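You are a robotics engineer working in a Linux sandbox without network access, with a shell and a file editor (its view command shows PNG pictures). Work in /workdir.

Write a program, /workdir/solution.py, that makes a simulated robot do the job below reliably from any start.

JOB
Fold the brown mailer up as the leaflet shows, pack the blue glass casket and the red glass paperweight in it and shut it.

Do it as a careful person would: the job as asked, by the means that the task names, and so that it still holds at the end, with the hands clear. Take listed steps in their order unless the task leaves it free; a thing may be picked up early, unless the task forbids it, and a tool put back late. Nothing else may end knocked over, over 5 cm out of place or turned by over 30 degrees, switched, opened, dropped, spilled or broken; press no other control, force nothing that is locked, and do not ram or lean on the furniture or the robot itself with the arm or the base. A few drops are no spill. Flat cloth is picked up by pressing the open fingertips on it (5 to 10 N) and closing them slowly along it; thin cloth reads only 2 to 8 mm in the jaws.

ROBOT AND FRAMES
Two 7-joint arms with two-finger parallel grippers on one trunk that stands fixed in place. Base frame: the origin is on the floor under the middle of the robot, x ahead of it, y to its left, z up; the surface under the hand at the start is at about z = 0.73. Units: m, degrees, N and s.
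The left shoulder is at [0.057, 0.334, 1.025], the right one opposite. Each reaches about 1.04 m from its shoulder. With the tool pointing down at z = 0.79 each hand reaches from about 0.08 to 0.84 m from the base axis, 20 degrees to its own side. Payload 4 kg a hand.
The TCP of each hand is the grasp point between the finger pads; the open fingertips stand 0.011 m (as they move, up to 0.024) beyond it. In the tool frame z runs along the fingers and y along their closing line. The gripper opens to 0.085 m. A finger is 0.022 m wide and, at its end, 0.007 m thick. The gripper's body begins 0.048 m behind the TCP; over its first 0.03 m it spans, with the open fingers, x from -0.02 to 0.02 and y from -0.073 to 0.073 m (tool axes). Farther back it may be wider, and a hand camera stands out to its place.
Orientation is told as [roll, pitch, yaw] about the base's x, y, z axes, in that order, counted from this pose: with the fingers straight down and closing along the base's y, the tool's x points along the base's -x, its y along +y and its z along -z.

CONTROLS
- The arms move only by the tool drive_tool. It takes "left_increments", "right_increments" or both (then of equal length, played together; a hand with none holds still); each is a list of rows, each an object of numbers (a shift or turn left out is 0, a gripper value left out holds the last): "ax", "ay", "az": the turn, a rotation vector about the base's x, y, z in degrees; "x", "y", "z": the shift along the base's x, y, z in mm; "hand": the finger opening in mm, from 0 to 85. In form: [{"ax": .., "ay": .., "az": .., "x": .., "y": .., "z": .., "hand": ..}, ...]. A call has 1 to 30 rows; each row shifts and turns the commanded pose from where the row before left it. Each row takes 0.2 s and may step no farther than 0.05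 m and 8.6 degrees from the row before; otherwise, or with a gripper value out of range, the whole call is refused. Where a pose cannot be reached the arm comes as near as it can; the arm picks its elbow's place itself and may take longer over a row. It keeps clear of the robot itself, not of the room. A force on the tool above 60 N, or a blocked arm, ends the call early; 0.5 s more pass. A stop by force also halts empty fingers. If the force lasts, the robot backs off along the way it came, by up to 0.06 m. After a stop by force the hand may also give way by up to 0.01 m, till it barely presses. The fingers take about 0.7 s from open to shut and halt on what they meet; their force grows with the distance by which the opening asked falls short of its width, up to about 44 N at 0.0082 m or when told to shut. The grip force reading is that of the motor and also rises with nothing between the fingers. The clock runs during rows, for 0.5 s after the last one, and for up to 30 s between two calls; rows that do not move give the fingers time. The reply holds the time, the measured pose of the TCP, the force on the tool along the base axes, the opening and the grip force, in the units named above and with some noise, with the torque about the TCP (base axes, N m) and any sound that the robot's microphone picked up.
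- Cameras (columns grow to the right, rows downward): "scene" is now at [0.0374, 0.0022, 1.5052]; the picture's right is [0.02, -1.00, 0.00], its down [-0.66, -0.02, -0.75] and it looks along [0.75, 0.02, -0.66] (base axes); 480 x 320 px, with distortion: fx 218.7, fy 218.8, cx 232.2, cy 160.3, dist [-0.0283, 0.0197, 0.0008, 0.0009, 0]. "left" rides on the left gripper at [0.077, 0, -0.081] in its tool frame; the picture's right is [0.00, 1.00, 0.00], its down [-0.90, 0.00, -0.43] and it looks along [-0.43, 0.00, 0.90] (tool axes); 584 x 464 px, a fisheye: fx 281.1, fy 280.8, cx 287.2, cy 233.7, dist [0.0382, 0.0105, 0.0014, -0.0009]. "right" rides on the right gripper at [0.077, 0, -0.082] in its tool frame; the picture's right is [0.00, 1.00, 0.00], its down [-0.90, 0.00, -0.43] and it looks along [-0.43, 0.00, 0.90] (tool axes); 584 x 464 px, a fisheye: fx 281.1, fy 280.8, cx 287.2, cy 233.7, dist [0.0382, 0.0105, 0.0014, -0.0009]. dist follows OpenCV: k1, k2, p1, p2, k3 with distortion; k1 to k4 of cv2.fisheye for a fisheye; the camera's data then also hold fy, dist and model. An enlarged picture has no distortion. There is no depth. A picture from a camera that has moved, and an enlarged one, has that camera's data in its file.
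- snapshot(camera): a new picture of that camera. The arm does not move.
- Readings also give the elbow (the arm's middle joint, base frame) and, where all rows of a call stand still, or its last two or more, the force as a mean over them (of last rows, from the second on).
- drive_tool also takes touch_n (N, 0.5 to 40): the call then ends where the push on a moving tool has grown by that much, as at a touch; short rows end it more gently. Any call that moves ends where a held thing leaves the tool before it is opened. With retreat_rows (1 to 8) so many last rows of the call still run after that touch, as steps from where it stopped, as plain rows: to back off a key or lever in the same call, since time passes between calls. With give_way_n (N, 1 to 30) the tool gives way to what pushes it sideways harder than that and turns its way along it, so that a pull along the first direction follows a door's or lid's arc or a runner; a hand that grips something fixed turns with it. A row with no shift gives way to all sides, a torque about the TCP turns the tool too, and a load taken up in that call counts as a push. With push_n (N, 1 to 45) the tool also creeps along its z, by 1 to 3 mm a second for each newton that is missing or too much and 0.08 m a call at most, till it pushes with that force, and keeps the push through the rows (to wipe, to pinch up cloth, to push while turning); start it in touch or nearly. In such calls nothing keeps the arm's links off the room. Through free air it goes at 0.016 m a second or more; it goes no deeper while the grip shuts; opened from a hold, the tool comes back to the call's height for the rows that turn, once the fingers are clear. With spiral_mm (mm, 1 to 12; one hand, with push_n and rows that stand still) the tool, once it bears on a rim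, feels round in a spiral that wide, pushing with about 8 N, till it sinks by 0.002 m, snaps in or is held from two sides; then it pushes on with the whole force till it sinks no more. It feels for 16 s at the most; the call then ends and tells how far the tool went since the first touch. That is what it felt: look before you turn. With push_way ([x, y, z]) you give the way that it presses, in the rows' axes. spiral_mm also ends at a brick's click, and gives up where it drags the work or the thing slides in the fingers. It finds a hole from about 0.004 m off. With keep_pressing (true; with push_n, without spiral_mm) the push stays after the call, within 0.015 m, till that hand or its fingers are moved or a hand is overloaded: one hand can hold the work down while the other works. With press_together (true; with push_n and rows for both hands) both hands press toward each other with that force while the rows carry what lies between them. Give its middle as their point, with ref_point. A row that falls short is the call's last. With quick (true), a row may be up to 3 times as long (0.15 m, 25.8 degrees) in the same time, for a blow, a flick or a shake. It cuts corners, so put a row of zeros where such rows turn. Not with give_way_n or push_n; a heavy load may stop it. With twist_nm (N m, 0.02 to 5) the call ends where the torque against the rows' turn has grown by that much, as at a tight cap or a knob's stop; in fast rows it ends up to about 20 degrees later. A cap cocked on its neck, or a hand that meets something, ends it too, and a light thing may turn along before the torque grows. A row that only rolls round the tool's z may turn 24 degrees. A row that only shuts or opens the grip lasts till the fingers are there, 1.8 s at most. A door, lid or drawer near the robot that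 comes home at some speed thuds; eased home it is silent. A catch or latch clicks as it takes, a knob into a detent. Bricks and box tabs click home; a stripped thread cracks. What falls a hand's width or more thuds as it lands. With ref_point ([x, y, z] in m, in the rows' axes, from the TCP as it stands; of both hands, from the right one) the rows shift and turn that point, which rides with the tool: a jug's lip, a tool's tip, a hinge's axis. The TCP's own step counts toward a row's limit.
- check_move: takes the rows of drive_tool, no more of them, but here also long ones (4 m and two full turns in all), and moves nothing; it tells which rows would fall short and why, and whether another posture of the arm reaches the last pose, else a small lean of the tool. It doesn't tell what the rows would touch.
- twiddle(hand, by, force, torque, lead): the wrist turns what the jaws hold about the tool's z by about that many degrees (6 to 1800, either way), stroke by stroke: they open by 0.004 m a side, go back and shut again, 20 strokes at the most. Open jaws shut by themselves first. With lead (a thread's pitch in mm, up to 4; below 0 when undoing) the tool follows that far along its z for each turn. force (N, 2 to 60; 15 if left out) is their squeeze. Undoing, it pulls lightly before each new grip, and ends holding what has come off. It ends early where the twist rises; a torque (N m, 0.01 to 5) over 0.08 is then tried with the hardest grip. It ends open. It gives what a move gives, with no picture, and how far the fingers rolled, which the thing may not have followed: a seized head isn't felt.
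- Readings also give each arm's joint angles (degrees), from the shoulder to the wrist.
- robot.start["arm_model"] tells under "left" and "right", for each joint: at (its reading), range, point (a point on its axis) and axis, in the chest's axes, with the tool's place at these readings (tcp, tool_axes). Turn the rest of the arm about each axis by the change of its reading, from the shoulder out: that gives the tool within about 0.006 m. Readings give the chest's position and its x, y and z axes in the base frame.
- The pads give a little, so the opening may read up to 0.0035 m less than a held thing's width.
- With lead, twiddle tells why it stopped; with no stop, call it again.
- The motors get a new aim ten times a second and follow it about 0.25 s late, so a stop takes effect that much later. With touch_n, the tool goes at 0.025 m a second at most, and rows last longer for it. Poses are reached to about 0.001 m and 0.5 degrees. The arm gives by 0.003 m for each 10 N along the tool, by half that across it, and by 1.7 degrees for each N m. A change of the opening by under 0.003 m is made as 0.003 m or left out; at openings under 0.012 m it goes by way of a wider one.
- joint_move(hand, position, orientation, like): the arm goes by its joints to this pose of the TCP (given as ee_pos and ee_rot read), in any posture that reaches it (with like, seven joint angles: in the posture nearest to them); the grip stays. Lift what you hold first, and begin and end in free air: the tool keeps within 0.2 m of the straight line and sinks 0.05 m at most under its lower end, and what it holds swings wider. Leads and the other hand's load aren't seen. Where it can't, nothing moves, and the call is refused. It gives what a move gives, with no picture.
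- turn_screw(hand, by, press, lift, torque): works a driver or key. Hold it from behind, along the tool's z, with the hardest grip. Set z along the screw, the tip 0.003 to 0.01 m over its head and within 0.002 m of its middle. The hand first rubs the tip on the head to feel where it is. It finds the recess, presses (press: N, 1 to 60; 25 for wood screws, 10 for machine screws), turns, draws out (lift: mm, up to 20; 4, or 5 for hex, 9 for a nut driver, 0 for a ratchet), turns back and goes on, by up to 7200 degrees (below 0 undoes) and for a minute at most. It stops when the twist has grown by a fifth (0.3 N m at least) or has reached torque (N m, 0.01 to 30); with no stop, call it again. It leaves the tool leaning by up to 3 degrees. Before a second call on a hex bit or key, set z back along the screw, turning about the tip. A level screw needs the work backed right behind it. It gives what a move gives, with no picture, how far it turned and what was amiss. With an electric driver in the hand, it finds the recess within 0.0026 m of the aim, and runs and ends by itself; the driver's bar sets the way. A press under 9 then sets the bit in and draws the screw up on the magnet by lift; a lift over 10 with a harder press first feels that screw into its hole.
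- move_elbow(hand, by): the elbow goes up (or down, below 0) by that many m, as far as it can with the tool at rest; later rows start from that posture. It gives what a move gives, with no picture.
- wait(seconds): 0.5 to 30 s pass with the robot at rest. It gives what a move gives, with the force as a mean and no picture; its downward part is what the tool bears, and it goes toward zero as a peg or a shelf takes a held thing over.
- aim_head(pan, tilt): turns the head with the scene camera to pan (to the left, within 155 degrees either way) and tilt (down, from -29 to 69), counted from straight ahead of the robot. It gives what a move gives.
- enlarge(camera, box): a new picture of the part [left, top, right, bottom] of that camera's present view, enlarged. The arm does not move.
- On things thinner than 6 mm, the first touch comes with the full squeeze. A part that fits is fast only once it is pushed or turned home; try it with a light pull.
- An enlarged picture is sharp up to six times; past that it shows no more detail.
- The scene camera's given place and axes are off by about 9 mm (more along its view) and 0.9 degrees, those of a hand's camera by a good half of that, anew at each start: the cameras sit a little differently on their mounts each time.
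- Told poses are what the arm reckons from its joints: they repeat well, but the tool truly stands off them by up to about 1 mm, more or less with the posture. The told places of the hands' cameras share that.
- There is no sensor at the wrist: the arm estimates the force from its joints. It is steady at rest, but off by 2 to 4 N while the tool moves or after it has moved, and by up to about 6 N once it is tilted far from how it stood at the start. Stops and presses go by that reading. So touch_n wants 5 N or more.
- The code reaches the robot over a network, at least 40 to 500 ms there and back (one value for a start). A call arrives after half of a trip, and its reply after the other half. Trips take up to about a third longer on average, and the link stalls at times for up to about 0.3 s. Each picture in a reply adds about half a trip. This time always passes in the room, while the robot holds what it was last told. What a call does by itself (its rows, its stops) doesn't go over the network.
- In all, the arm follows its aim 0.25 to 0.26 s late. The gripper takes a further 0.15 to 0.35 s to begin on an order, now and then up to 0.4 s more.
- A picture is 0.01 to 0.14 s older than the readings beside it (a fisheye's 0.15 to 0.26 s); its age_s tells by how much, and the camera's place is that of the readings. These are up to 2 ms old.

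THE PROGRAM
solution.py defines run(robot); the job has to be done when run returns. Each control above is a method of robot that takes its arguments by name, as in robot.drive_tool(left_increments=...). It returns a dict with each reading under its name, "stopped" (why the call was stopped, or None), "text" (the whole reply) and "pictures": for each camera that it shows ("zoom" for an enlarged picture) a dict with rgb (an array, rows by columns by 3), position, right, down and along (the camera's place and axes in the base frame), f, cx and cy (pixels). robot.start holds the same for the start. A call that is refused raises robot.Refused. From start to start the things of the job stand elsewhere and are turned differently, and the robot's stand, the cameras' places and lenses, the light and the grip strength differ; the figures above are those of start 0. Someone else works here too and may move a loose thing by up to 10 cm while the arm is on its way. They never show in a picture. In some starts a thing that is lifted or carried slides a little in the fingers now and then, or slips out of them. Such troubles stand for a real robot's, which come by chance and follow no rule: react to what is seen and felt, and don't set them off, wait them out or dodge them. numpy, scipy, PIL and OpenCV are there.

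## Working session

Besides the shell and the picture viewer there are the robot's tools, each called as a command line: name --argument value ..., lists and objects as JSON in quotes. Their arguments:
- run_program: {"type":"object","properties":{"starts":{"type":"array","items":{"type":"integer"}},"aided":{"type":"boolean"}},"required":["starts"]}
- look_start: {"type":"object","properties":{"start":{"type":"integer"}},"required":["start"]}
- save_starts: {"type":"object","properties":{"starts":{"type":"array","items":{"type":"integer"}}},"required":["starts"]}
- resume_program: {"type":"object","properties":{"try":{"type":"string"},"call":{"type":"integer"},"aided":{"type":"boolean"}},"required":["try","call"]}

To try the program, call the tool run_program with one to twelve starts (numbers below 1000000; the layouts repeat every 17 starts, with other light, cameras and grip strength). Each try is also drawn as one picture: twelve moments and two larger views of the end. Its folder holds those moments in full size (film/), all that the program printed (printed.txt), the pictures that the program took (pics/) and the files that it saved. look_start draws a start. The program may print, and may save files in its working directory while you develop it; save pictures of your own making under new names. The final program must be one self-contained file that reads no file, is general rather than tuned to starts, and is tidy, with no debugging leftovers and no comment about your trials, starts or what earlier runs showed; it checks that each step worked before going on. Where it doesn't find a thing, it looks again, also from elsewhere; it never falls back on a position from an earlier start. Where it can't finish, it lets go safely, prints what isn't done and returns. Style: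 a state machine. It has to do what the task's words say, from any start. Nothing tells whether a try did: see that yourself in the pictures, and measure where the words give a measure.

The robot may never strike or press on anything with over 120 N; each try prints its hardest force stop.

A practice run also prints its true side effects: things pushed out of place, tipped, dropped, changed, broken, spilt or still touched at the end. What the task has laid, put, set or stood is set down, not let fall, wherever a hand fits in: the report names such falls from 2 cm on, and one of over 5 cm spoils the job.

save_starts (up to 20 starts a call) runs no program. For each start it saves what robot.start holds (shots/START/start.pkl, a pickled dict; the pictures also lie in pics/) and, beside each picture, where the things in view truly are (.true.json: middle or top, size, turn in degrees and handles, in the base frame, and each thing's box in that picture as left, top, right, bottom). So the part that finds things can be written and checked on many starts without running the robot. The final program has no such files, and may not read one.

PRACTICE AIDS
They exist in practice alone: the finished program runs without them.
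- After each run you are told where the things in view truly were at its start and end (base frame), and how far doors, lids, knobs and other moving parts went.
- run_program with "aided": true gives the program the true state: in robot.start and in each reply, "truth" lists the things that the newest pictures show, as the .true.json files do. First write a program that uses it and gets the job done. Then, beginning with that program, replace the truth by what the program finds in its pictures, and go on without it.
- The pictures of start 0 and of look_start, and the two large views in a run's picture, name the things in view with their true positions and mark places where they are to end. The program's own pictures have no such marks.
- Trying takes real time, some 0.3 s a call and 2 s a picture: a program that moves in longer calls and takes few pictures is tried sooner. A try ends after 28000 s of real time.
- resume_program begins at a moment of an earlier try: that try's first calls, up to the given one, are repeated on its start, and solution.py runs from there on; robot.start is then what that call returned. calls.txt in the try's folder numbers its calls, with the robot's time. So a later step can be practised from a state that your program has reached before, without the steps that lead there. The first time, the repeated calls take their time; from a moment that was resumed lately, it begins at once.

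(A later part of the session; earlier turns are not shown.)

```bash
cd /workdir && wc -l src/*.py
```

```text
   175 src/a_base.py
   187 src/b_view.py
   295 src/c_rig.py
   287 src/d_eyes.py
   148 src/e_poses.py
   701 src/f_job.py
    17 src/geo.py
    62 src/mock.py
    38 src/scan.py
    14 src/x_drop.py
    14 src/x_drop2.py
    15 src/x_hold.py
   110 src/z_dev.py
  2063 total
```

```bash
cd /workdir && cat src/f_job.py
```

```text
# ---------------------------------------------------------------- the job

class Job:
    """The steps of the job, each with the check that follows it."""

    def __init__(self, robot):
        self.rig = Rig(robot)
        self.eyes = Eyes(self.rig)
        self.layout = None
        self.holder = None
        self.carried = None
        self.ridge_gave = False
        self.repeats = 0

    # -- moves that several steps share

    def hold(self, side, at, axes, brace, opening=0, height=130, via=(0, 0), force=26):
        """Pin a panel to the table with one hand, leaning a little against the push that is to come."""
        rig = self.rig
        spot = Pose(np.r_[at, corner_drop(axes)], axes, opening)
        if self.holder is None:
            self.approach(side, spot.moved(*via, height))
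            rig.move(side, [spot.moved(*via, height), spot.moved(*np.multiply(via, .3), 70), spot.moved(0, 0, 30),
                            spot.moved(0, 0, 6)], 45)
            self.holder = side
        require(any(rig.bear_down(side, force - less, brace) for less in (0, 5, 9)), "the holding arm is blocked")
        require(rig.pose(side).tip[2] < spot.tip[2] + 9, "the holding hand did not come down on the panel")

    def unhold(self, shift=0):
        rig, side, self.holder = self.rig, self.holder, None
        rig.stop_pressing(side)
        rig.move(side, [rig.pose(side).backed(100).moved(0, shift, 0)], 45)
        self.step_aside(side)

    def step_aside(self, side):
        axes = mirrored(side, leaning(0, 10, [1, 0, 0]))
        self.rig.fly(side, Pose(np.array([side * 240, -50, 160.0]), axes, self.rig.asked[side]))

    def approach(self, side, pose, *loose):
        """Go to a pose near the mailer and look once more from there, also at the named folds."""
        rig = self.rig
        for _ in range(3):
            rig.fly(side, pose)
            before = rig.frame.place
            self.eyes.settle(self.eyes.views(side), loose)
            rig.sync(side)
            if distance(rig.frame.place, before) < 22:
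                return
            require(self.holder is None, "the mailer is not under the holding hand")
        raise Setback("the mailer keeps moving")

    def view_from_left_hand(self):
        """A picture straight down into the mailer; the hand then leaves the head's view free."""
        rig = self.rig
        above = Pose(np.array([-20, -70, 215.0]), leaning(-90, 10, [0, 1, 0]), rig.asked[LEFT])
        rig.rise(LEFT, 215)
        rig.fly(LEFT, above)
        view = self.eyes.hand_view(LEFT)
        rig.fly(LEFT, above.moved(-280, 0, 0))
        return view

    def inspect(self, spans, *views):
        return self.eyes.measure([*views, self.view_from_left_hand(), self.eyes.close_up()], spans)

    def pry(self, side, flap, bite=9):
        """Get under a flap's edge in two rounds and lift it to 45 degrees."""
        rig, length, bite = self.rig, flap.length, bite + 2 * self.repeats
        self.approach(side, flap.nose(length + 10, 130, 10))
        rig.move(side, [flap.nose(length + 10, 20, 10), flap.nose(length + 10, -2, 10)], 40)
        rig.move(side, [flap.nose(length - 3, -2, 10)]
                 + [flap.at(angle, bite, 0, 10) for angle in (0, 2, 5, 9, 14, 20, 27, 35)], 8)
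        rig.move(side, [flap.nose(length + 8, length * .55, 10), flap.nose(length + 8, 0)], 15)
        rig.move(side, [flap.nose(length - 2, 0)]
                 + [flap.at(angle, bite - 3, 10) for angle in (9, 14, 20, 27, 35, 45)], 8)

    def grab_wall(self, side):
        pose = wall_pinch(side, 36)
        self.approach(side, pose.backed(110))
        self.rig.move(side, [pose.backed(40), pose] + [pose.opened(0)] * 5, 25)
        require(4 < self.rig.width(side) < 14, "the side wall is not between the fingers")

    def release_wall(self, side):
        pose = wall_pinch(side, 36)
        self.rig.move(side, [pose] * 4 + [pose.backed(60), pose.backed(90).moved(side * 50, 0, 0)], 35)
        self.step_aside(side)

    def withdraw(self):
        """Set down what is carried, let go of the card and take both hands away, the holding one last."""
        rig = self.rig

        def let_go(side):
            if side == self.holder:
                self.holder = None
                rig.stop_pressing(side)
            elif side == RIGHT and self.carried is not None:
                self.put_back()
            elif rig.width(side) > rig.asked[side] + 2:
                rig.move(side, [rig.pose(side).opened(min(85, rig.width(side) + 22))] * 4)

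        def back_off(side):
            if rig.pose(side).tip[2] < 190:
                rig.move(side, [rig.pose(side).backed(80)], 25)

        def go_home(side):
            rig.rise(side)
            rig.home(side)

        for side in sorted(HAND, key=lambda side: side == self.holder):
            for action in (let_go, back_off, go_home):
                try:
                    rig.sync(side)
                    action(side)
                except Setback as setback:
                    print(f"while withdrawing: {setback}")

    # -- finding the blank and laying it square

    def survey(self):
        for side in HAND:
            self.rig.home(side)
        self.layout = None
        self.eyes.find_mailer()
        self.eyes.calibrate()
        self.layout = Layout(self.eyes.wide, self.rig.frame)

    def check_survey(self):
        require(self.layout is not None, "the flat mailer has not been measured")

    def lay_square(self):
        """Push the blank toward a good place with a fingertip in each of two opposite notches of its outline."""
        rig, start = self.rig, self.rig.frame.place
        if self.layout.suits(start, 15):
            return
        way = [place for place in self.layout.way(start) if distance(place, start) < 180]

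        def stroke(corner):
            """How many places of the way the hands can serve from these notches, and how nearly abreast."""
            slants = [abs(wrap(np.degrees(np.arctan2(*(about_z(yaw) @ [148 * corner[0], 69 * corner[1], 0])[:2]))))
                      for _, _, yaw in way]
            count = int(np.argmax(np.r_[slants, 180] > 68))
            return count, -max(slants[:count], default=0)

        corner = np.array(max(((u, v) for u in (-1, 1) for v in (-1, 1)), key=stroke))
        count = stroke(corner)[0]
        middle = way[count // 2]

        def cage(side, place, height, gap=7):
            outward = np.degrees(np.arctan2(*(middle[:2] - SHOULDER[side][:2])[::-1]))
            tip, axes = corner_cage(place, -side * corner, side, 90 * round((outward - middle[2]) / 90), gap)
            return Pose(rig.frame.from_world(tip + UP * height), rig.frame.axes.T @ axes)

        rig.fly_both({side: cage(side, start, 130) for side in HAND})
        self.eyes.track(LEFT, RIGHT)
        if distance(rig.frame.place, start) < 25:
            shift = rig.frame.place - start
            way = [place + shift * (1 - i / len(way)) for i, place in enumerate(way[:count])]
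            rig.sync(*HAND)
            rig.move_both({side: [cage(side, way[0], z) for z in (40, 12)] for side in HAND}, 40)
            rig.sync(*HAND)
            rig.move_both({side: [cage(side, way[0], 0)] * 3 for side in HAND}, 6)
            rig.move_both({side: [cage(side, place, 0, 2.5) for place in way + way[-1:]] for side in HAND}, 10)
            rig.move_both({side: [cage(side, way[-1], z) for z in (2, 10, 30, 200)] for side in HAND}, 45)
            rig.frame = Frame(*way[-1])
        for side in HAND:
            rig.home(side)

    def check_square(self):
        self.eyes.track()
        require(self.layout.suits(self.rig.frame.place, max(15, 5 * self.repeats - 10)),
                "the blank does not yet lie square")

    def measure_blank(self):
        """Correct the cameras once more if the blank now lies far from where that was done."""
        if distance(self.rig.frame.place, self.eyes.calibrated_at) > 50:
            self.eyes.calibrate()

    def check_measured(self):
        self.eyes.track()
        require(self.layout.suits(self.rig.frame.place, 50), "the blank has been moved", "lay the blank square")
        require(self.eyes.calibrated_at.any(), "the cameras are not corrected")

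    # -- front and back walls

    def lift_wing(self):
        """Stand the lid's left wing up a little, as a handle for raising the back wall."""
        rig, flap = self.rig, Flap((-77, 190), (-1, 0), 58, 1)
        self.hold(RIGHT, (25, 188), leaning(-40, 28, [.6, .8, 0]), (4, 0), force=21)
        self.pry(LEFT, flap)
        rig.move(LEFT, [flap.at(55, 5, 10), flap.at(62, 4, 11)], 8)
        rig.wait(4)
        rig.move(LEFT, [flap.at(50, 2, 10), flap.at(35, -4, 5), flap.nose(70, 70), flap.nose(150, 130)], 20)
        self.eyes.angles["wingL"] = 34
        self.unhold()

    def check_wing_up(self):
        wing = self.inspect({"wingL": (0, 60)})["wingL"]
        require(self.layout.suits(self.rig.frame.place, 50), "the blank has been moved", "lay the blank square")
        require(wing > 23, "the lid's wing stayed down")

    def raise_back(self):
        rig, angles = self.rig, self.eyes.angles
        back, wing = angles.get("back", 0), angles["wingL"]

        def swing(angle):
            return wing_pinch(angle, np.interp(angle, [25, 95], [wing, wing - 10]), 33, 0)

        self.hold(RIGHT, (5, -15), leaning(-45, 27, [-.5, -1, 0]), (0, -2), height=90)
        self.approach(LEFT, wing_pinch(back, 35, 110, 34).moved(0, 0, 30))
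        rig.move(LEFT, [wing_pinch(back, wing, out, opening) for out, opening in ((75, 34), (50, 34), (35, 22))], 15)
        rig.move(LEFT, [swing(back)] * 5)
        require(rig.width(LEFT) > 1, "the lid's wing is not between the fingers")
        rig.move(LEFT, [swing(angle) for angle in np.linspace(back, 96, 20)], 15)
        rig.wait(3)
        rig.move(LEFT, [swing(angle) for angle in (85, 75, 65, 54)] + [swing(54).opened(34)] * 4
                 + [swing(52).opened(34).backed(57)])
        self.eyes.angles.update(back=45, wingL=wing - 4)
        self.step_aside(LEFT)
        self.unhold()

    def check_back_up(self):
        angles = self.inspect({"back": (0, 80), "wingL": (0, 60)})
        require(angles["back"] > 38, "the back wall stayed down", None if angles["wingL"] > 20 else "lift a wing")

    def raise_front(self):
        rig, flap = self.rig, Flap((32, -56.5), (0, -1), 68, 1)
        self.hold(LEFT, (30, 18), mirrored(LEFT, leaning(10, 25, [*cos_sin(10), 0])), (0, 5), via=(-10, -25))
        self.pry(RIGHT, flap, 13)
        rig.move(RIGHT, [flap.at(55, 5, 10), flap.at(65, 5, 11), flap.at(77, 5, 13), flap.at(90, 0, 16)], 8)
        rig.wait(2)
        rig.move(RIGHT, [flap.at(75, 0, 16), flap.at(55, 0, 14), flap.nose(55, 100),
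                         flap.nose(55, 130).moved(170, 0, 0)], 25)
        rig.home(RIGHT)
        self.eyes.angles["front"] = 46
        self.unhold(-35)

    def check_front_up(self):
        require(self.inspect({"front": (0, 80)}, self.eyes.hand_view(LEFT))["front"] > 38, "the front wall stayed down")

    def hold_right_flap(self, brace):
        self.hold(RIGHT, (165, 0), leaning(0, 25, [1, 0, 0]), brace, opening=66, height=110)

    def set_back(self):
        """Bend the back wall far over, so that it springs back to upright."""
        rig, start = self.rig, behind_back_wall(36)
        self.hold_right_flap((0, -2))
        self.approach(LEFT, start.swung(20).moved(-120, -10, 50))
        rig.move(LEFT, [start.swung(14).moved(-110, 0, 25), start.swung(4).moved(-60, 0, 0), start,
                        behind_back_wall(50)], 25)
        rig.move(LEFT, [behind_back_wall(angle) for angle in np.linspace(55, 160 + 4 * self.repeats, 22)], 15)
        rig.wait(6)
        rig.move(LEFT, [behind_back_wall(angle) for angle in (135, 120, 105, 90, 75)])
        rig.move(LEFT, [behind_back_wall(75).swung(10).moved(-110, 5, 30)], 40)
        self.eyes.angles.update({"back": 87, "back earL": -13, "back earR": -13})

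    def check_back_set(self):
        angles = self.eyes.measure(self.eyes.views(LEFT), {"back": (40, 110), "wingL": (0, 50)})
        require(angles["back"] > 81, "the back wall does not stand")

    def flatten_wing(self):
        """Bend the wing that served as a handle flat again."""
        rig = self.rig

        def pinch(wing, out=35, opening=0):
            return wing_pinch(self.eyes.angles["back"], wing, out, opening).dipped(22)

        self.hold_right_flap((0, -2))
        self.approach(LEFT, pinch(32, 100, 44), "back", "wingL")
        wing = self.eyes.angles["wingL"]
        rig.move(LEFT, [pinch(wing, out, 44) for out in (60, 35)] + [pinch(wing)] * 5, 15)
        rig.move(LEFT, [pinch(angle) for angle in np.linspace(wing, -10 - 4 * self.repeats, 5)], 8)
        rig.wait(4)
        rig.move(LEFT, [pinch(0)] + [pinch(0, 35, 34)] * 4 + [pinch(0, 90, 34)])
        self.eyes.angles["wingL"] = 2
        self.step_aside(LEFT)

    def check_wing_flat(self):
        require(self.inspect({"wingL": (-20, 50)})["wingL"] < 14, "the lid's wing is still bent")

    def set_front(self):
        rig, flap = self.rig, Flap((30, -56.5), (0, -1), 68, -1)

        def over(angle):
            return flap.at(angle, 0, 16, np.interp(angle, [90, 140], [0, -16]))

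        self.hold_right_flap((0, 2))
        self.approach(LEFT, flap.nose(70, 130).moved(-100, 0, 0))
        rig.move(LEFT, [flap.nose(70, 110), flap.nose(66, 30)], 40)
        rig.move(LEFT, [over(angle) for angle in (66, 78, 90, 96, 108, 120, 135, 147, 158 + 4 * self.repeats)], 10)
        rig.wait(6)
        rig.move(LEFT, [over(angle) for angle in (135, 120, 105, 90, 75)] + [flap.nose(35, 90)], 12)
        self.eyes.angles.update({"front": 87, "front earL": -13, "front earR": -13})
        self.unhold()

    def check_front_set(self):
        require(self.inspect({"front": (40, 110)})["front"] > 81, "the front wall does not stand")

    # -- ears and side walls

    def hold_inside(self, side, brace):
        self.hold(side, (0, -4), mirrored(side, leaning(-2, 25, [*cos_sin(-15), 0])), brace, via=(side * 10, -8))

    def fold_ears(self, side):
        rig = self.rig
        self.hold_inside(-side, (-side * 2, 0))
        for end in (BACK, FRONT):
            start = behind_ear(side, end, -22).moved(0, end * 16, 0)
            outside = start.swung(-side * 16 if end == BACK else 0)
            self.approach(side, outside.moved(side * 55, 0, 70))
            rig.move(side, [outside.moved(side * 45, 0, 15), start, behind_ear(side, end, -15)], 30)
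            rig.move(side, [behind_ear(side, end, angle) for angle in range(0, 151, 15)], 10)
            rig.wait(4)
            clear = behind_ear(side, end, 90).moved(side * 18, 0, 0)
            rig.move(side, [behind_ear(side, end, angle) for angle in (135, 120, 105, 90)]
                     + [clear, clear.moved(side * 75, 0, 20)], 25)
            self.eyes.angles.update({ear(side, end): 85, WALL[end]: 80})
        self.step_aside(side)
        self.unhold()

    def check_ears(self, side):
< truncated lines 321-400 >
...for _ in range(3)], 6)
        pinch = astride_side(side, 90, 90, 90, 28, 0).moved(side * .5, 0, 0).opened(7)
        for _ in range(3):
            grip = self.drop_tabs(side, pinch)
            if rig.clicks >= 2:
                break
            pinch = pinch.opened(np.clip(pinch.opening + (grip - 18) / 3.5, 1, 8))
            rig.move(side, [pinch.opened(14)], 10)
        free = pinch.moved(0, 0, -12).opened(26)
        rig.move(side, [free] * 4 + [free.backed(70)])
        self.eyes.angles.update(side_folds(side, 90, 92, 88), front=88, back=88)
        self.seat_tabs(side)
        rig.move(side, [rig.pose(side).moved(side * 90, 10, 90)], 40)
        rig.home(side)
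        self.unhold()

    def drop_tabs(self, side, pinch):
        """Pinch the rolled wall so that its tabs stand over the slots, push them in and ease off. Gives the grip.

        Too light a grip slides down the card; too hard a one keeps the inner wall from sliding along the outer.
        """
        rig = self.rig
        for lift in (0, 4, 8, 11):
            rig.move(side, [pinch.moved(0, 0, lift)] * 5, 6)
            if rig.width(side) < 9.9:
                break
        for depth in (14, 20, 28):
            rig.move(side, [pinch.moved(0, 0, -depth)] * 3, 4)
            if rig.clicks >= 2 or rig.force(side)[2] > 32:
                break
        grip, eased = float(rig.read(side, "gripper_force")), pinch.moved(0, 0, -4 - depth / 2)
        rig.move(side, [eased] + [eased.opened(14)] * 4)
        return grip

    def seat_tabs(self, side):
        """Press on the rolled wall's top until its tabs click into the base."""
        rig = self.rig
        ridge = Pose(np.array([side * 83, 4, 72.0]), about_u(22) @ about_v(-side * 5) @ tool_axes(DOWN, [0, 1, 0]))
        rig.move(side, [ridge.moved(0, 0, 30)] * 4)
        for force in (24, 32):
            rig.move(side, [ridge.moved(0, 0, 12)], 15)
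            rig.sync(side)
            rig.move(side, [ridge.moved(0, 0, -.6 * force)] * 2, 3, touch_n=force)
            rig.move(side, [ridge.moved(0, 0, 30)], 10)
            rig.sync(side)
            if rig.clicks >= 2:
                break

    def check_side_home(self, side):
        outer = "outer" + SUFFIX[side]
        if self.inspect({outer: (42, 90)})[outer] < 82:
            self.eyes.angles.update(side_folds(side, self.eyes.angles[outer], 58, 60))
            raise Setback("the side wall sprang open")
        require(self.rig.clicks >= 2, "the inner wall's tabs did not click home")
        self.eyes.angles.update({**side_folds(side, 90, 92, 88), **{ear(side, end): 90 for end in WALL}})

    # -- packing

    def slide_box(self, place):
        self.grab_wall(RIGHT)
        self.rig.frame = Frame(*place)
        self.rig.move(RIGHT, [wall_pinch(RIGHT, 0)], 12, turn=3)
        self.release_wall(RIGHT)

    def draw_near(self):
        """Slide the box to where both arms reach it well."""
        self.eyes.angles.update(ERECTED)
        self.slide_box(self.layout.packing_place())

    def check_near(self):
        self.inspect({})
        require(distance(self.rig.frame.place, self.layout.packing_place()) < 25, "the box did not slide along")

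    def pick_up(self, thing):
        """Take the thing across its width. Gives how far the hand leans about the fingers' closing line.

        A thing that has slipped from the fingers may lie in the box, or so near it that the box has to make room.
        """
        rig = self.rig
        top, yaw = self.eyes.locate_thing(thing)
        tip = top - UP * (thing.height - 10)
        u = rig.frame.from_world(tip)[0]
        inside = u < 85
        if 85 <= u < 170:
            rig.rise(RIGHT, 180)
            self.slide_box(rig.frame.place + rig.frame.axes @ [max(u - 180, -75), 0, 0])
        tipped = rig.frame.axes @ tipped_at(u if inside else 0) @ rig.frame.axes.T

        def grip(yaw):
            needed = reaching(RIGHT, tip + UP * 60) @ about_z(yaw)[:, 1]
            lean = float(np.clip(np.degrees(np.arcsin(needed)), 8, 25))
            axes = tipped @ about_z(yaw) @ about_u(lean) @ tool_axes(DOWN, [0, -1, 0])
            tcp = tip - axes[:, 2] * tip_length(thing.width)
            joints = rig.arms[RIGHT].solve(HOME_JOINTS[RIGHT], tcp + UP * 60, axes)
            short = np.linalg.norm(rig.arms[RIGHT].forward(joints)[0] - tcp - UP * 60)
            strain = abs(wrap(yaw - rig.frame.place[2])) if inside else abs(wrap(joints[6])) + 20 * short
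            return strain, lean, rig.pose_of(tcp, axes, thing.width)

        _, lean, pose = min(grip(yaw), grip(yaw + 180), key=lambda choice: choice[0])
        ready = pose.opened(thing.width + 12 if inside or self.repeats % 3 == 2 else 85)
        rig.fly(RIGHT, ready.moved(0, 0, 80 if inside else 60))
        score, seen, _ = fit_thing(self.eyes.hand_view(RIGHT), thing, top)
        require(score > .08 and np.linalg.norm(seen - top) < 9, f"the {thing.name} has moved")
        rig.sync(RIGHT)
        rig.move(RIGHT, [ready.moved(0, 0, 35)], 25)
        blocked = rig.move(RIGHT, [ready.moved(0, 0, 4 if inside else 2)], 10, touch_n=10)
        require(not blocked, f"the fingers do not pass beside the {thing.name}")
        rig.move(RIGHT, [pose.opened(thing.width + 6)] * 3 + [pose.opened(thing.width - 12)] * 4)
        require(abs(rig.width(RIGHT) - thing.width) < 6, f"the {thing.name} is not between the fingers")
        self.carried = thing, rig.tcp_of(pose.opened(thing.width - 12))
        return lean

    def still_holding(self):
        return abs(self.rig.width(RIGHT) - self.carried[0].width) < 6

    def picked_at(self):
        thing, (tcp, axes) = self.carried
        return self.rig.pose_of(tcp, axes, thing.width - 12)

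    def set_down(self, pose):
        """Lower the carried thing until it stands, and open the fingers just clear of it."""
        rig, thing = self.rig, self.carried[0]
        rig.move(RIGHT, [pose.moved(0, 0, 20), pose.moved(0, 0, -3)], 8, carrying=True, touch_n=9)
        rig.sync(RIGHT)
        require(rig.pose(RIGHT).tip[2] < pose.tip[2] + 18, f"the {thing.name} does not go down")
        self.carried = None
        free = rig.pose(RIGHT).opened(thing.width + 6)
        rig.move(RIGHT, [free] * 5)
        rig.move(RIGHT, [free.backed(30), free.backed(100)], 25)

    def put_back(self):
        rig = self.rig
        if self.still_holding():
            rig.rise(RIGHT, 130)
            rig.fly(RIGHT, self.picked_at().moved(0, 0, 100), carrying=True)
            self.set_down(self.picked_at())
        self.carried = None

    def pack(self, thing):
        """Carry the thing low to the box, look at the box once more and set the thing down inside."""
        rig, side = self.rig, np.sign(thing.berth)
        lean = self.pick_up(thing)
        held, tipped = self.picked_at(), tipped_at(thing.berth)
        half = side * thing.width / 2
        goal = Pose(np.array([thing.berth - half, 4, 3.5]) + tipped @ [half, 0, 10],
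                    tipped @ about_u(lean) @ tool_axes(DOWN, [0, -1, 0]), held.opening)
        over = goal.moved(-side * 8, -4, 88)
        if held.tip[0] < 85:
            rig.move(RIGHT, [held.backed(95)], 15, carrying=True)
        else:
            rig.move(RIGHT, [held.moved(0, 0, 45)], 15, carrying=True)
            rig.fly(RIGHT, goal.swung(-25)._replace(tip=np.array([185, -40, 70.0])), carrying=True)
            self.eyes.track(RIGHT)
            rig.sync(RIGHT)
            rig.move(RIGHT, [over._replace(tip=np.array([u, v, 108.0])) for u, v in ((160, -25), (90, -8))], 20,
                     carrying=True)
        rig.move(RIGHT, [over], 20, carrying=True)
        require(self.still_holding(), f"the {thing.name} slipped out")
        self.set_down(goal)
        rig.move(RIGHT, [rig.pose(RIGHT)._replace(tip=np.array([230, -70, 150.0]))], 35)

    def check_packed(self, thing):
        """The thing has to lie in its part of the box and leave room along the walls for the lid's flaps."""
        view = self.view_from_left_hand()
        self.eyes.settle([view, self.eyes.close_up()])
        frame = self.rig.frame
        score, top, yaw = fit_thing(view, thing, frame.to_world([thing.berth, 4, CARD_THICKNESS + thing.height]))
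        u, v, _ = frame.from_world(top)
        half_u, half_v, _ = abs(about_z(yaw - frame.place[2])) @ [thing.width / 2, thing.length / 2, 0]
        require(score > .05 and half_u - 78 < u < thing.limit - half_u and v - half_v > -52,
                f"the {thing.name} is not in its place")

    # -- the lid

    def fold_tuck(self):
        rig = self.rig
        rig.rise(RIGHT, 150)
        rig.fly(RIGHT, Pose(np.array([280, 0, 260.0]), leaning(0, 30, [0, 1, 0])))
        self.grab_wall(LEFT)
        start = self.eyes.angles.get("tuck", 0)
        self.approach(RIGHT, tuck_pinch(start, 40).backed(110))
        rig.move(RIGHT, [tuck_pinch(start, 40).backed(40), tuck_pinch(start, 40)] + [tuck_pinch(start, 0)] * 5, 25)
        rig.move(RIGHT, [tuck_pinch(angle, 0) for angle in np.linspace(start, 98, 20)])
        rig.wait(3)
        rig.move(RIGHT, [tuck_pinch(angle, 0) for angle in (88, 78, 68, 60)] + [tuck_pinch(60, 34)] * 4
                 + [tuck_pinch(60, 34).backed(70)])
        self.eyes.angles["tuck"] = 55
        self.release_wall(LEFT)

    def check_tuck(self):
        require(self.eyes.measure(self.eyes.views(RIGHT), {"tuck": (0, 90)})["tuck"] > 40, "the tuck is not folded")

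    def fold_wing(self, side):
        rig, start = self.rig, behind_wing(side, -5).moved(0, 10, 0)
        self.grab_wall(-side)
        self.approach(side, start.swung(-side * 16).moved(side * 70, 0, 20))
        rig.move(side, [start], 30)
        rig.move(side, [behind_wing(side, angle) for angle in np.linspace(0, 156 + 4 * self.repeats, 17)], 10)
        rig.wait(4)
        clear = behind_wing(side, 90).moved(side * 18, 0, 0)
        rig.move(side, [behind_wing(side, angle) for angle in (135, 120, 105, 90)]
                 + [clear, clear.moved(side * 75, 0, 20)], 25)
        self.eyes.angles["wing" + SUFFIX[side]] = 90
        self.release_wall(-side)
        self.step_aside(side)

    def check_wing_in(self, side):
        wing = "wing" + SUFFIX[side]
        require(self.inspect({wing: (0, 104)})[wing] > 80, "the lid's wing still stands out")

    def shut_lid(self):
        """Hold the tuck in with one finger and lead the lid down with the other."""
        rig, lid = self.rig, self.eyes.angles.get("lid", 0)
        fresh = lid < 12
        if fresh:
            self.grab_wall(RIGHT)
        start = astride_lid(lid, self.eyes.angles["tuck"] - 4, 70).moved(0, 8, 0)
        rig.rise(LEFT, 280)
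        self.approach(LEFT, start.moved(0, 0, 50))
        rig.move(LEFT, [start, astride_lid(lid, 72, 66), astride_lid(lid, 85, 62),
                        astride_lid(min(lid, 44), 100, 52), astride_lid(min(lid, 42), 108)], 8)
        if fresh:
            rig.move(LEFT, [astride_lid(angle, 108) for angle in (4, 8, 12)], 5)
            self.release_wall(RIGHT)
        rig.move(LEFT, [astride_lid(angle, 112) for angle in range(20, 41, 5) if angle > lid], 5)
        for tuck in (116, 121, 126):
            rig.move(LEFT, [astride_lid(45, tuck)] * 4, 5)
            blocked = rig.move(LEFT, [astride_lid(angle, tuck) for angle in (50, 55, 60, 64, 67)], 5, touch_n=12)
            if not blocked:
                break
        require(not blocked, "the tuck does not pass inside the front wall")
        rig.move(LEFT, [astride_lid(70, 113), astride_lid(73, 111)], 5)
        rig.move(LEFT, [on_lid(73, 8, 48)] * 3 + [on_lid(73)] * 3, 5)
        rig.move(LEFT, [on_lid(angle) for angle in (76, 80, 85, 90, 93, 96)], 5)
        rig.wait(5)
        rig.move(LEFT, [on_lid(90).moved(0, 0, 60)], 8)
        self.eyes.angles.update(lid=90, tuck=90)

    def check_shut(self):
        if self.inspect({"lid": (2, 94)})["lid"] < 85:
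            self.inspect({"tuck": (40, 100), "lid": (2, 94)})
            raise Setback("the lid did not stay shut")


# ---------------------------------------------------------------- the state machine

State = namedtuple("State", "step check subject tries", defaults=[(), 4])
STATES = {
    "find the mailer": State(Job.survey, Job.check_survey),
    "lay the blank square": State(Job.lay_square, Job.check_square, tries=12),
    "measure the blank": State(Job.measure_blank, Job.check_measured),
    "lift a wing": State(Job.lift_wing, Job.check_wing_up),
    "raise the back wall": State(Job.raise_back, Job.check_back_up),
    "raise the front wall": State(Job.raise_front, Job.check_front_up),
    "set the back wall": State(Job.set_back, Job.check_back_set),
    "flatten the wing": State(Job.flatten_wing, Job.check_wing_flat),
    "set the front wall": State(Job.set_front, Job.check_front_set),
    "fold the left ears": State(Job.fold_ears, Job.check_ears, (LEFT,)),
    "fold the right ears": State(Job.fold_ears, Job.check_ears, (RIGHT,)),
    "square the walls": State(Job.square_walls, Job.check_walls),
    "lift the right side": State(Job.lift_side, Job.check_side_up, (RIGHT,)),
    "crease the right side": State(Job.crease_top, Job.check_crease, (RIGHT,)),
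    "roll the right side in": State(Job.roll_in, Job.check_side_home, (RIGHT,)),
    "lift the left side": State(Job.lift_side, Job.check_side_up, (LEFT,)),
    "crease the left side": State(Job.crease_top, Job.check_crease, (LEFT,)),
    "roll the left side in": State(Job.roll_in, Job.check_side_home, (LEFT,)),
    "draw the box near": State(Job.draw_near, Job.check_near),
    "pack the casket": State(Job.pack, Job.check_packed, (CASKET,), 7),
    "pack the paperweight": State(Job.pack, Job.check_packed, (PAPERWEIGHT,), 7),
    "fold the tuck": State(Job.fold_tuck, Job.check_tuck),
    "fold the right wing": State(Job.fold_wing, Job.check_wing_in, (RIGHT,)),
    "fold the left wing": State(Job.fold_wing, Job.check_wing_in, (LEFT,)),
    "shut the lid": State(Job.shut_lid, Job.check_shut),
}


def attempt(job, name, action):
    """Do a state's step or its check. Gives the setback, if there was one, once the hands are withdrawn."""
    try:
        action(job, *STATES[name].subject)
        return None
    except Setback as error:
        setback = error
    except (ValueError, IndexError) as error:
        setback = Setback(f"a measurement makes no sense ({error})")
    print(f"{name}: {setback}")
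    job.withdraw()
    return setback


def run(robot):
    job, names, entered = Job(robot), list(STATES), Counter()
    following = dict(zip(names, names[1:]))
    name = names[0]
    while name and entered[name] < STATES[name].tries:
        job.repeats = entered[name]
        entered[name] += 1
        attempt(job, name, STATES[name].step)
        setback = attempt(job, name, STATES[name].check)
        name = (setback.back_to or name) if setback else following.get(name)
    job.withdraw()
    print("Not done: " + ", ".join(names[names.index(name):]) if name else "The mailer is folded, packed and shut.")
```

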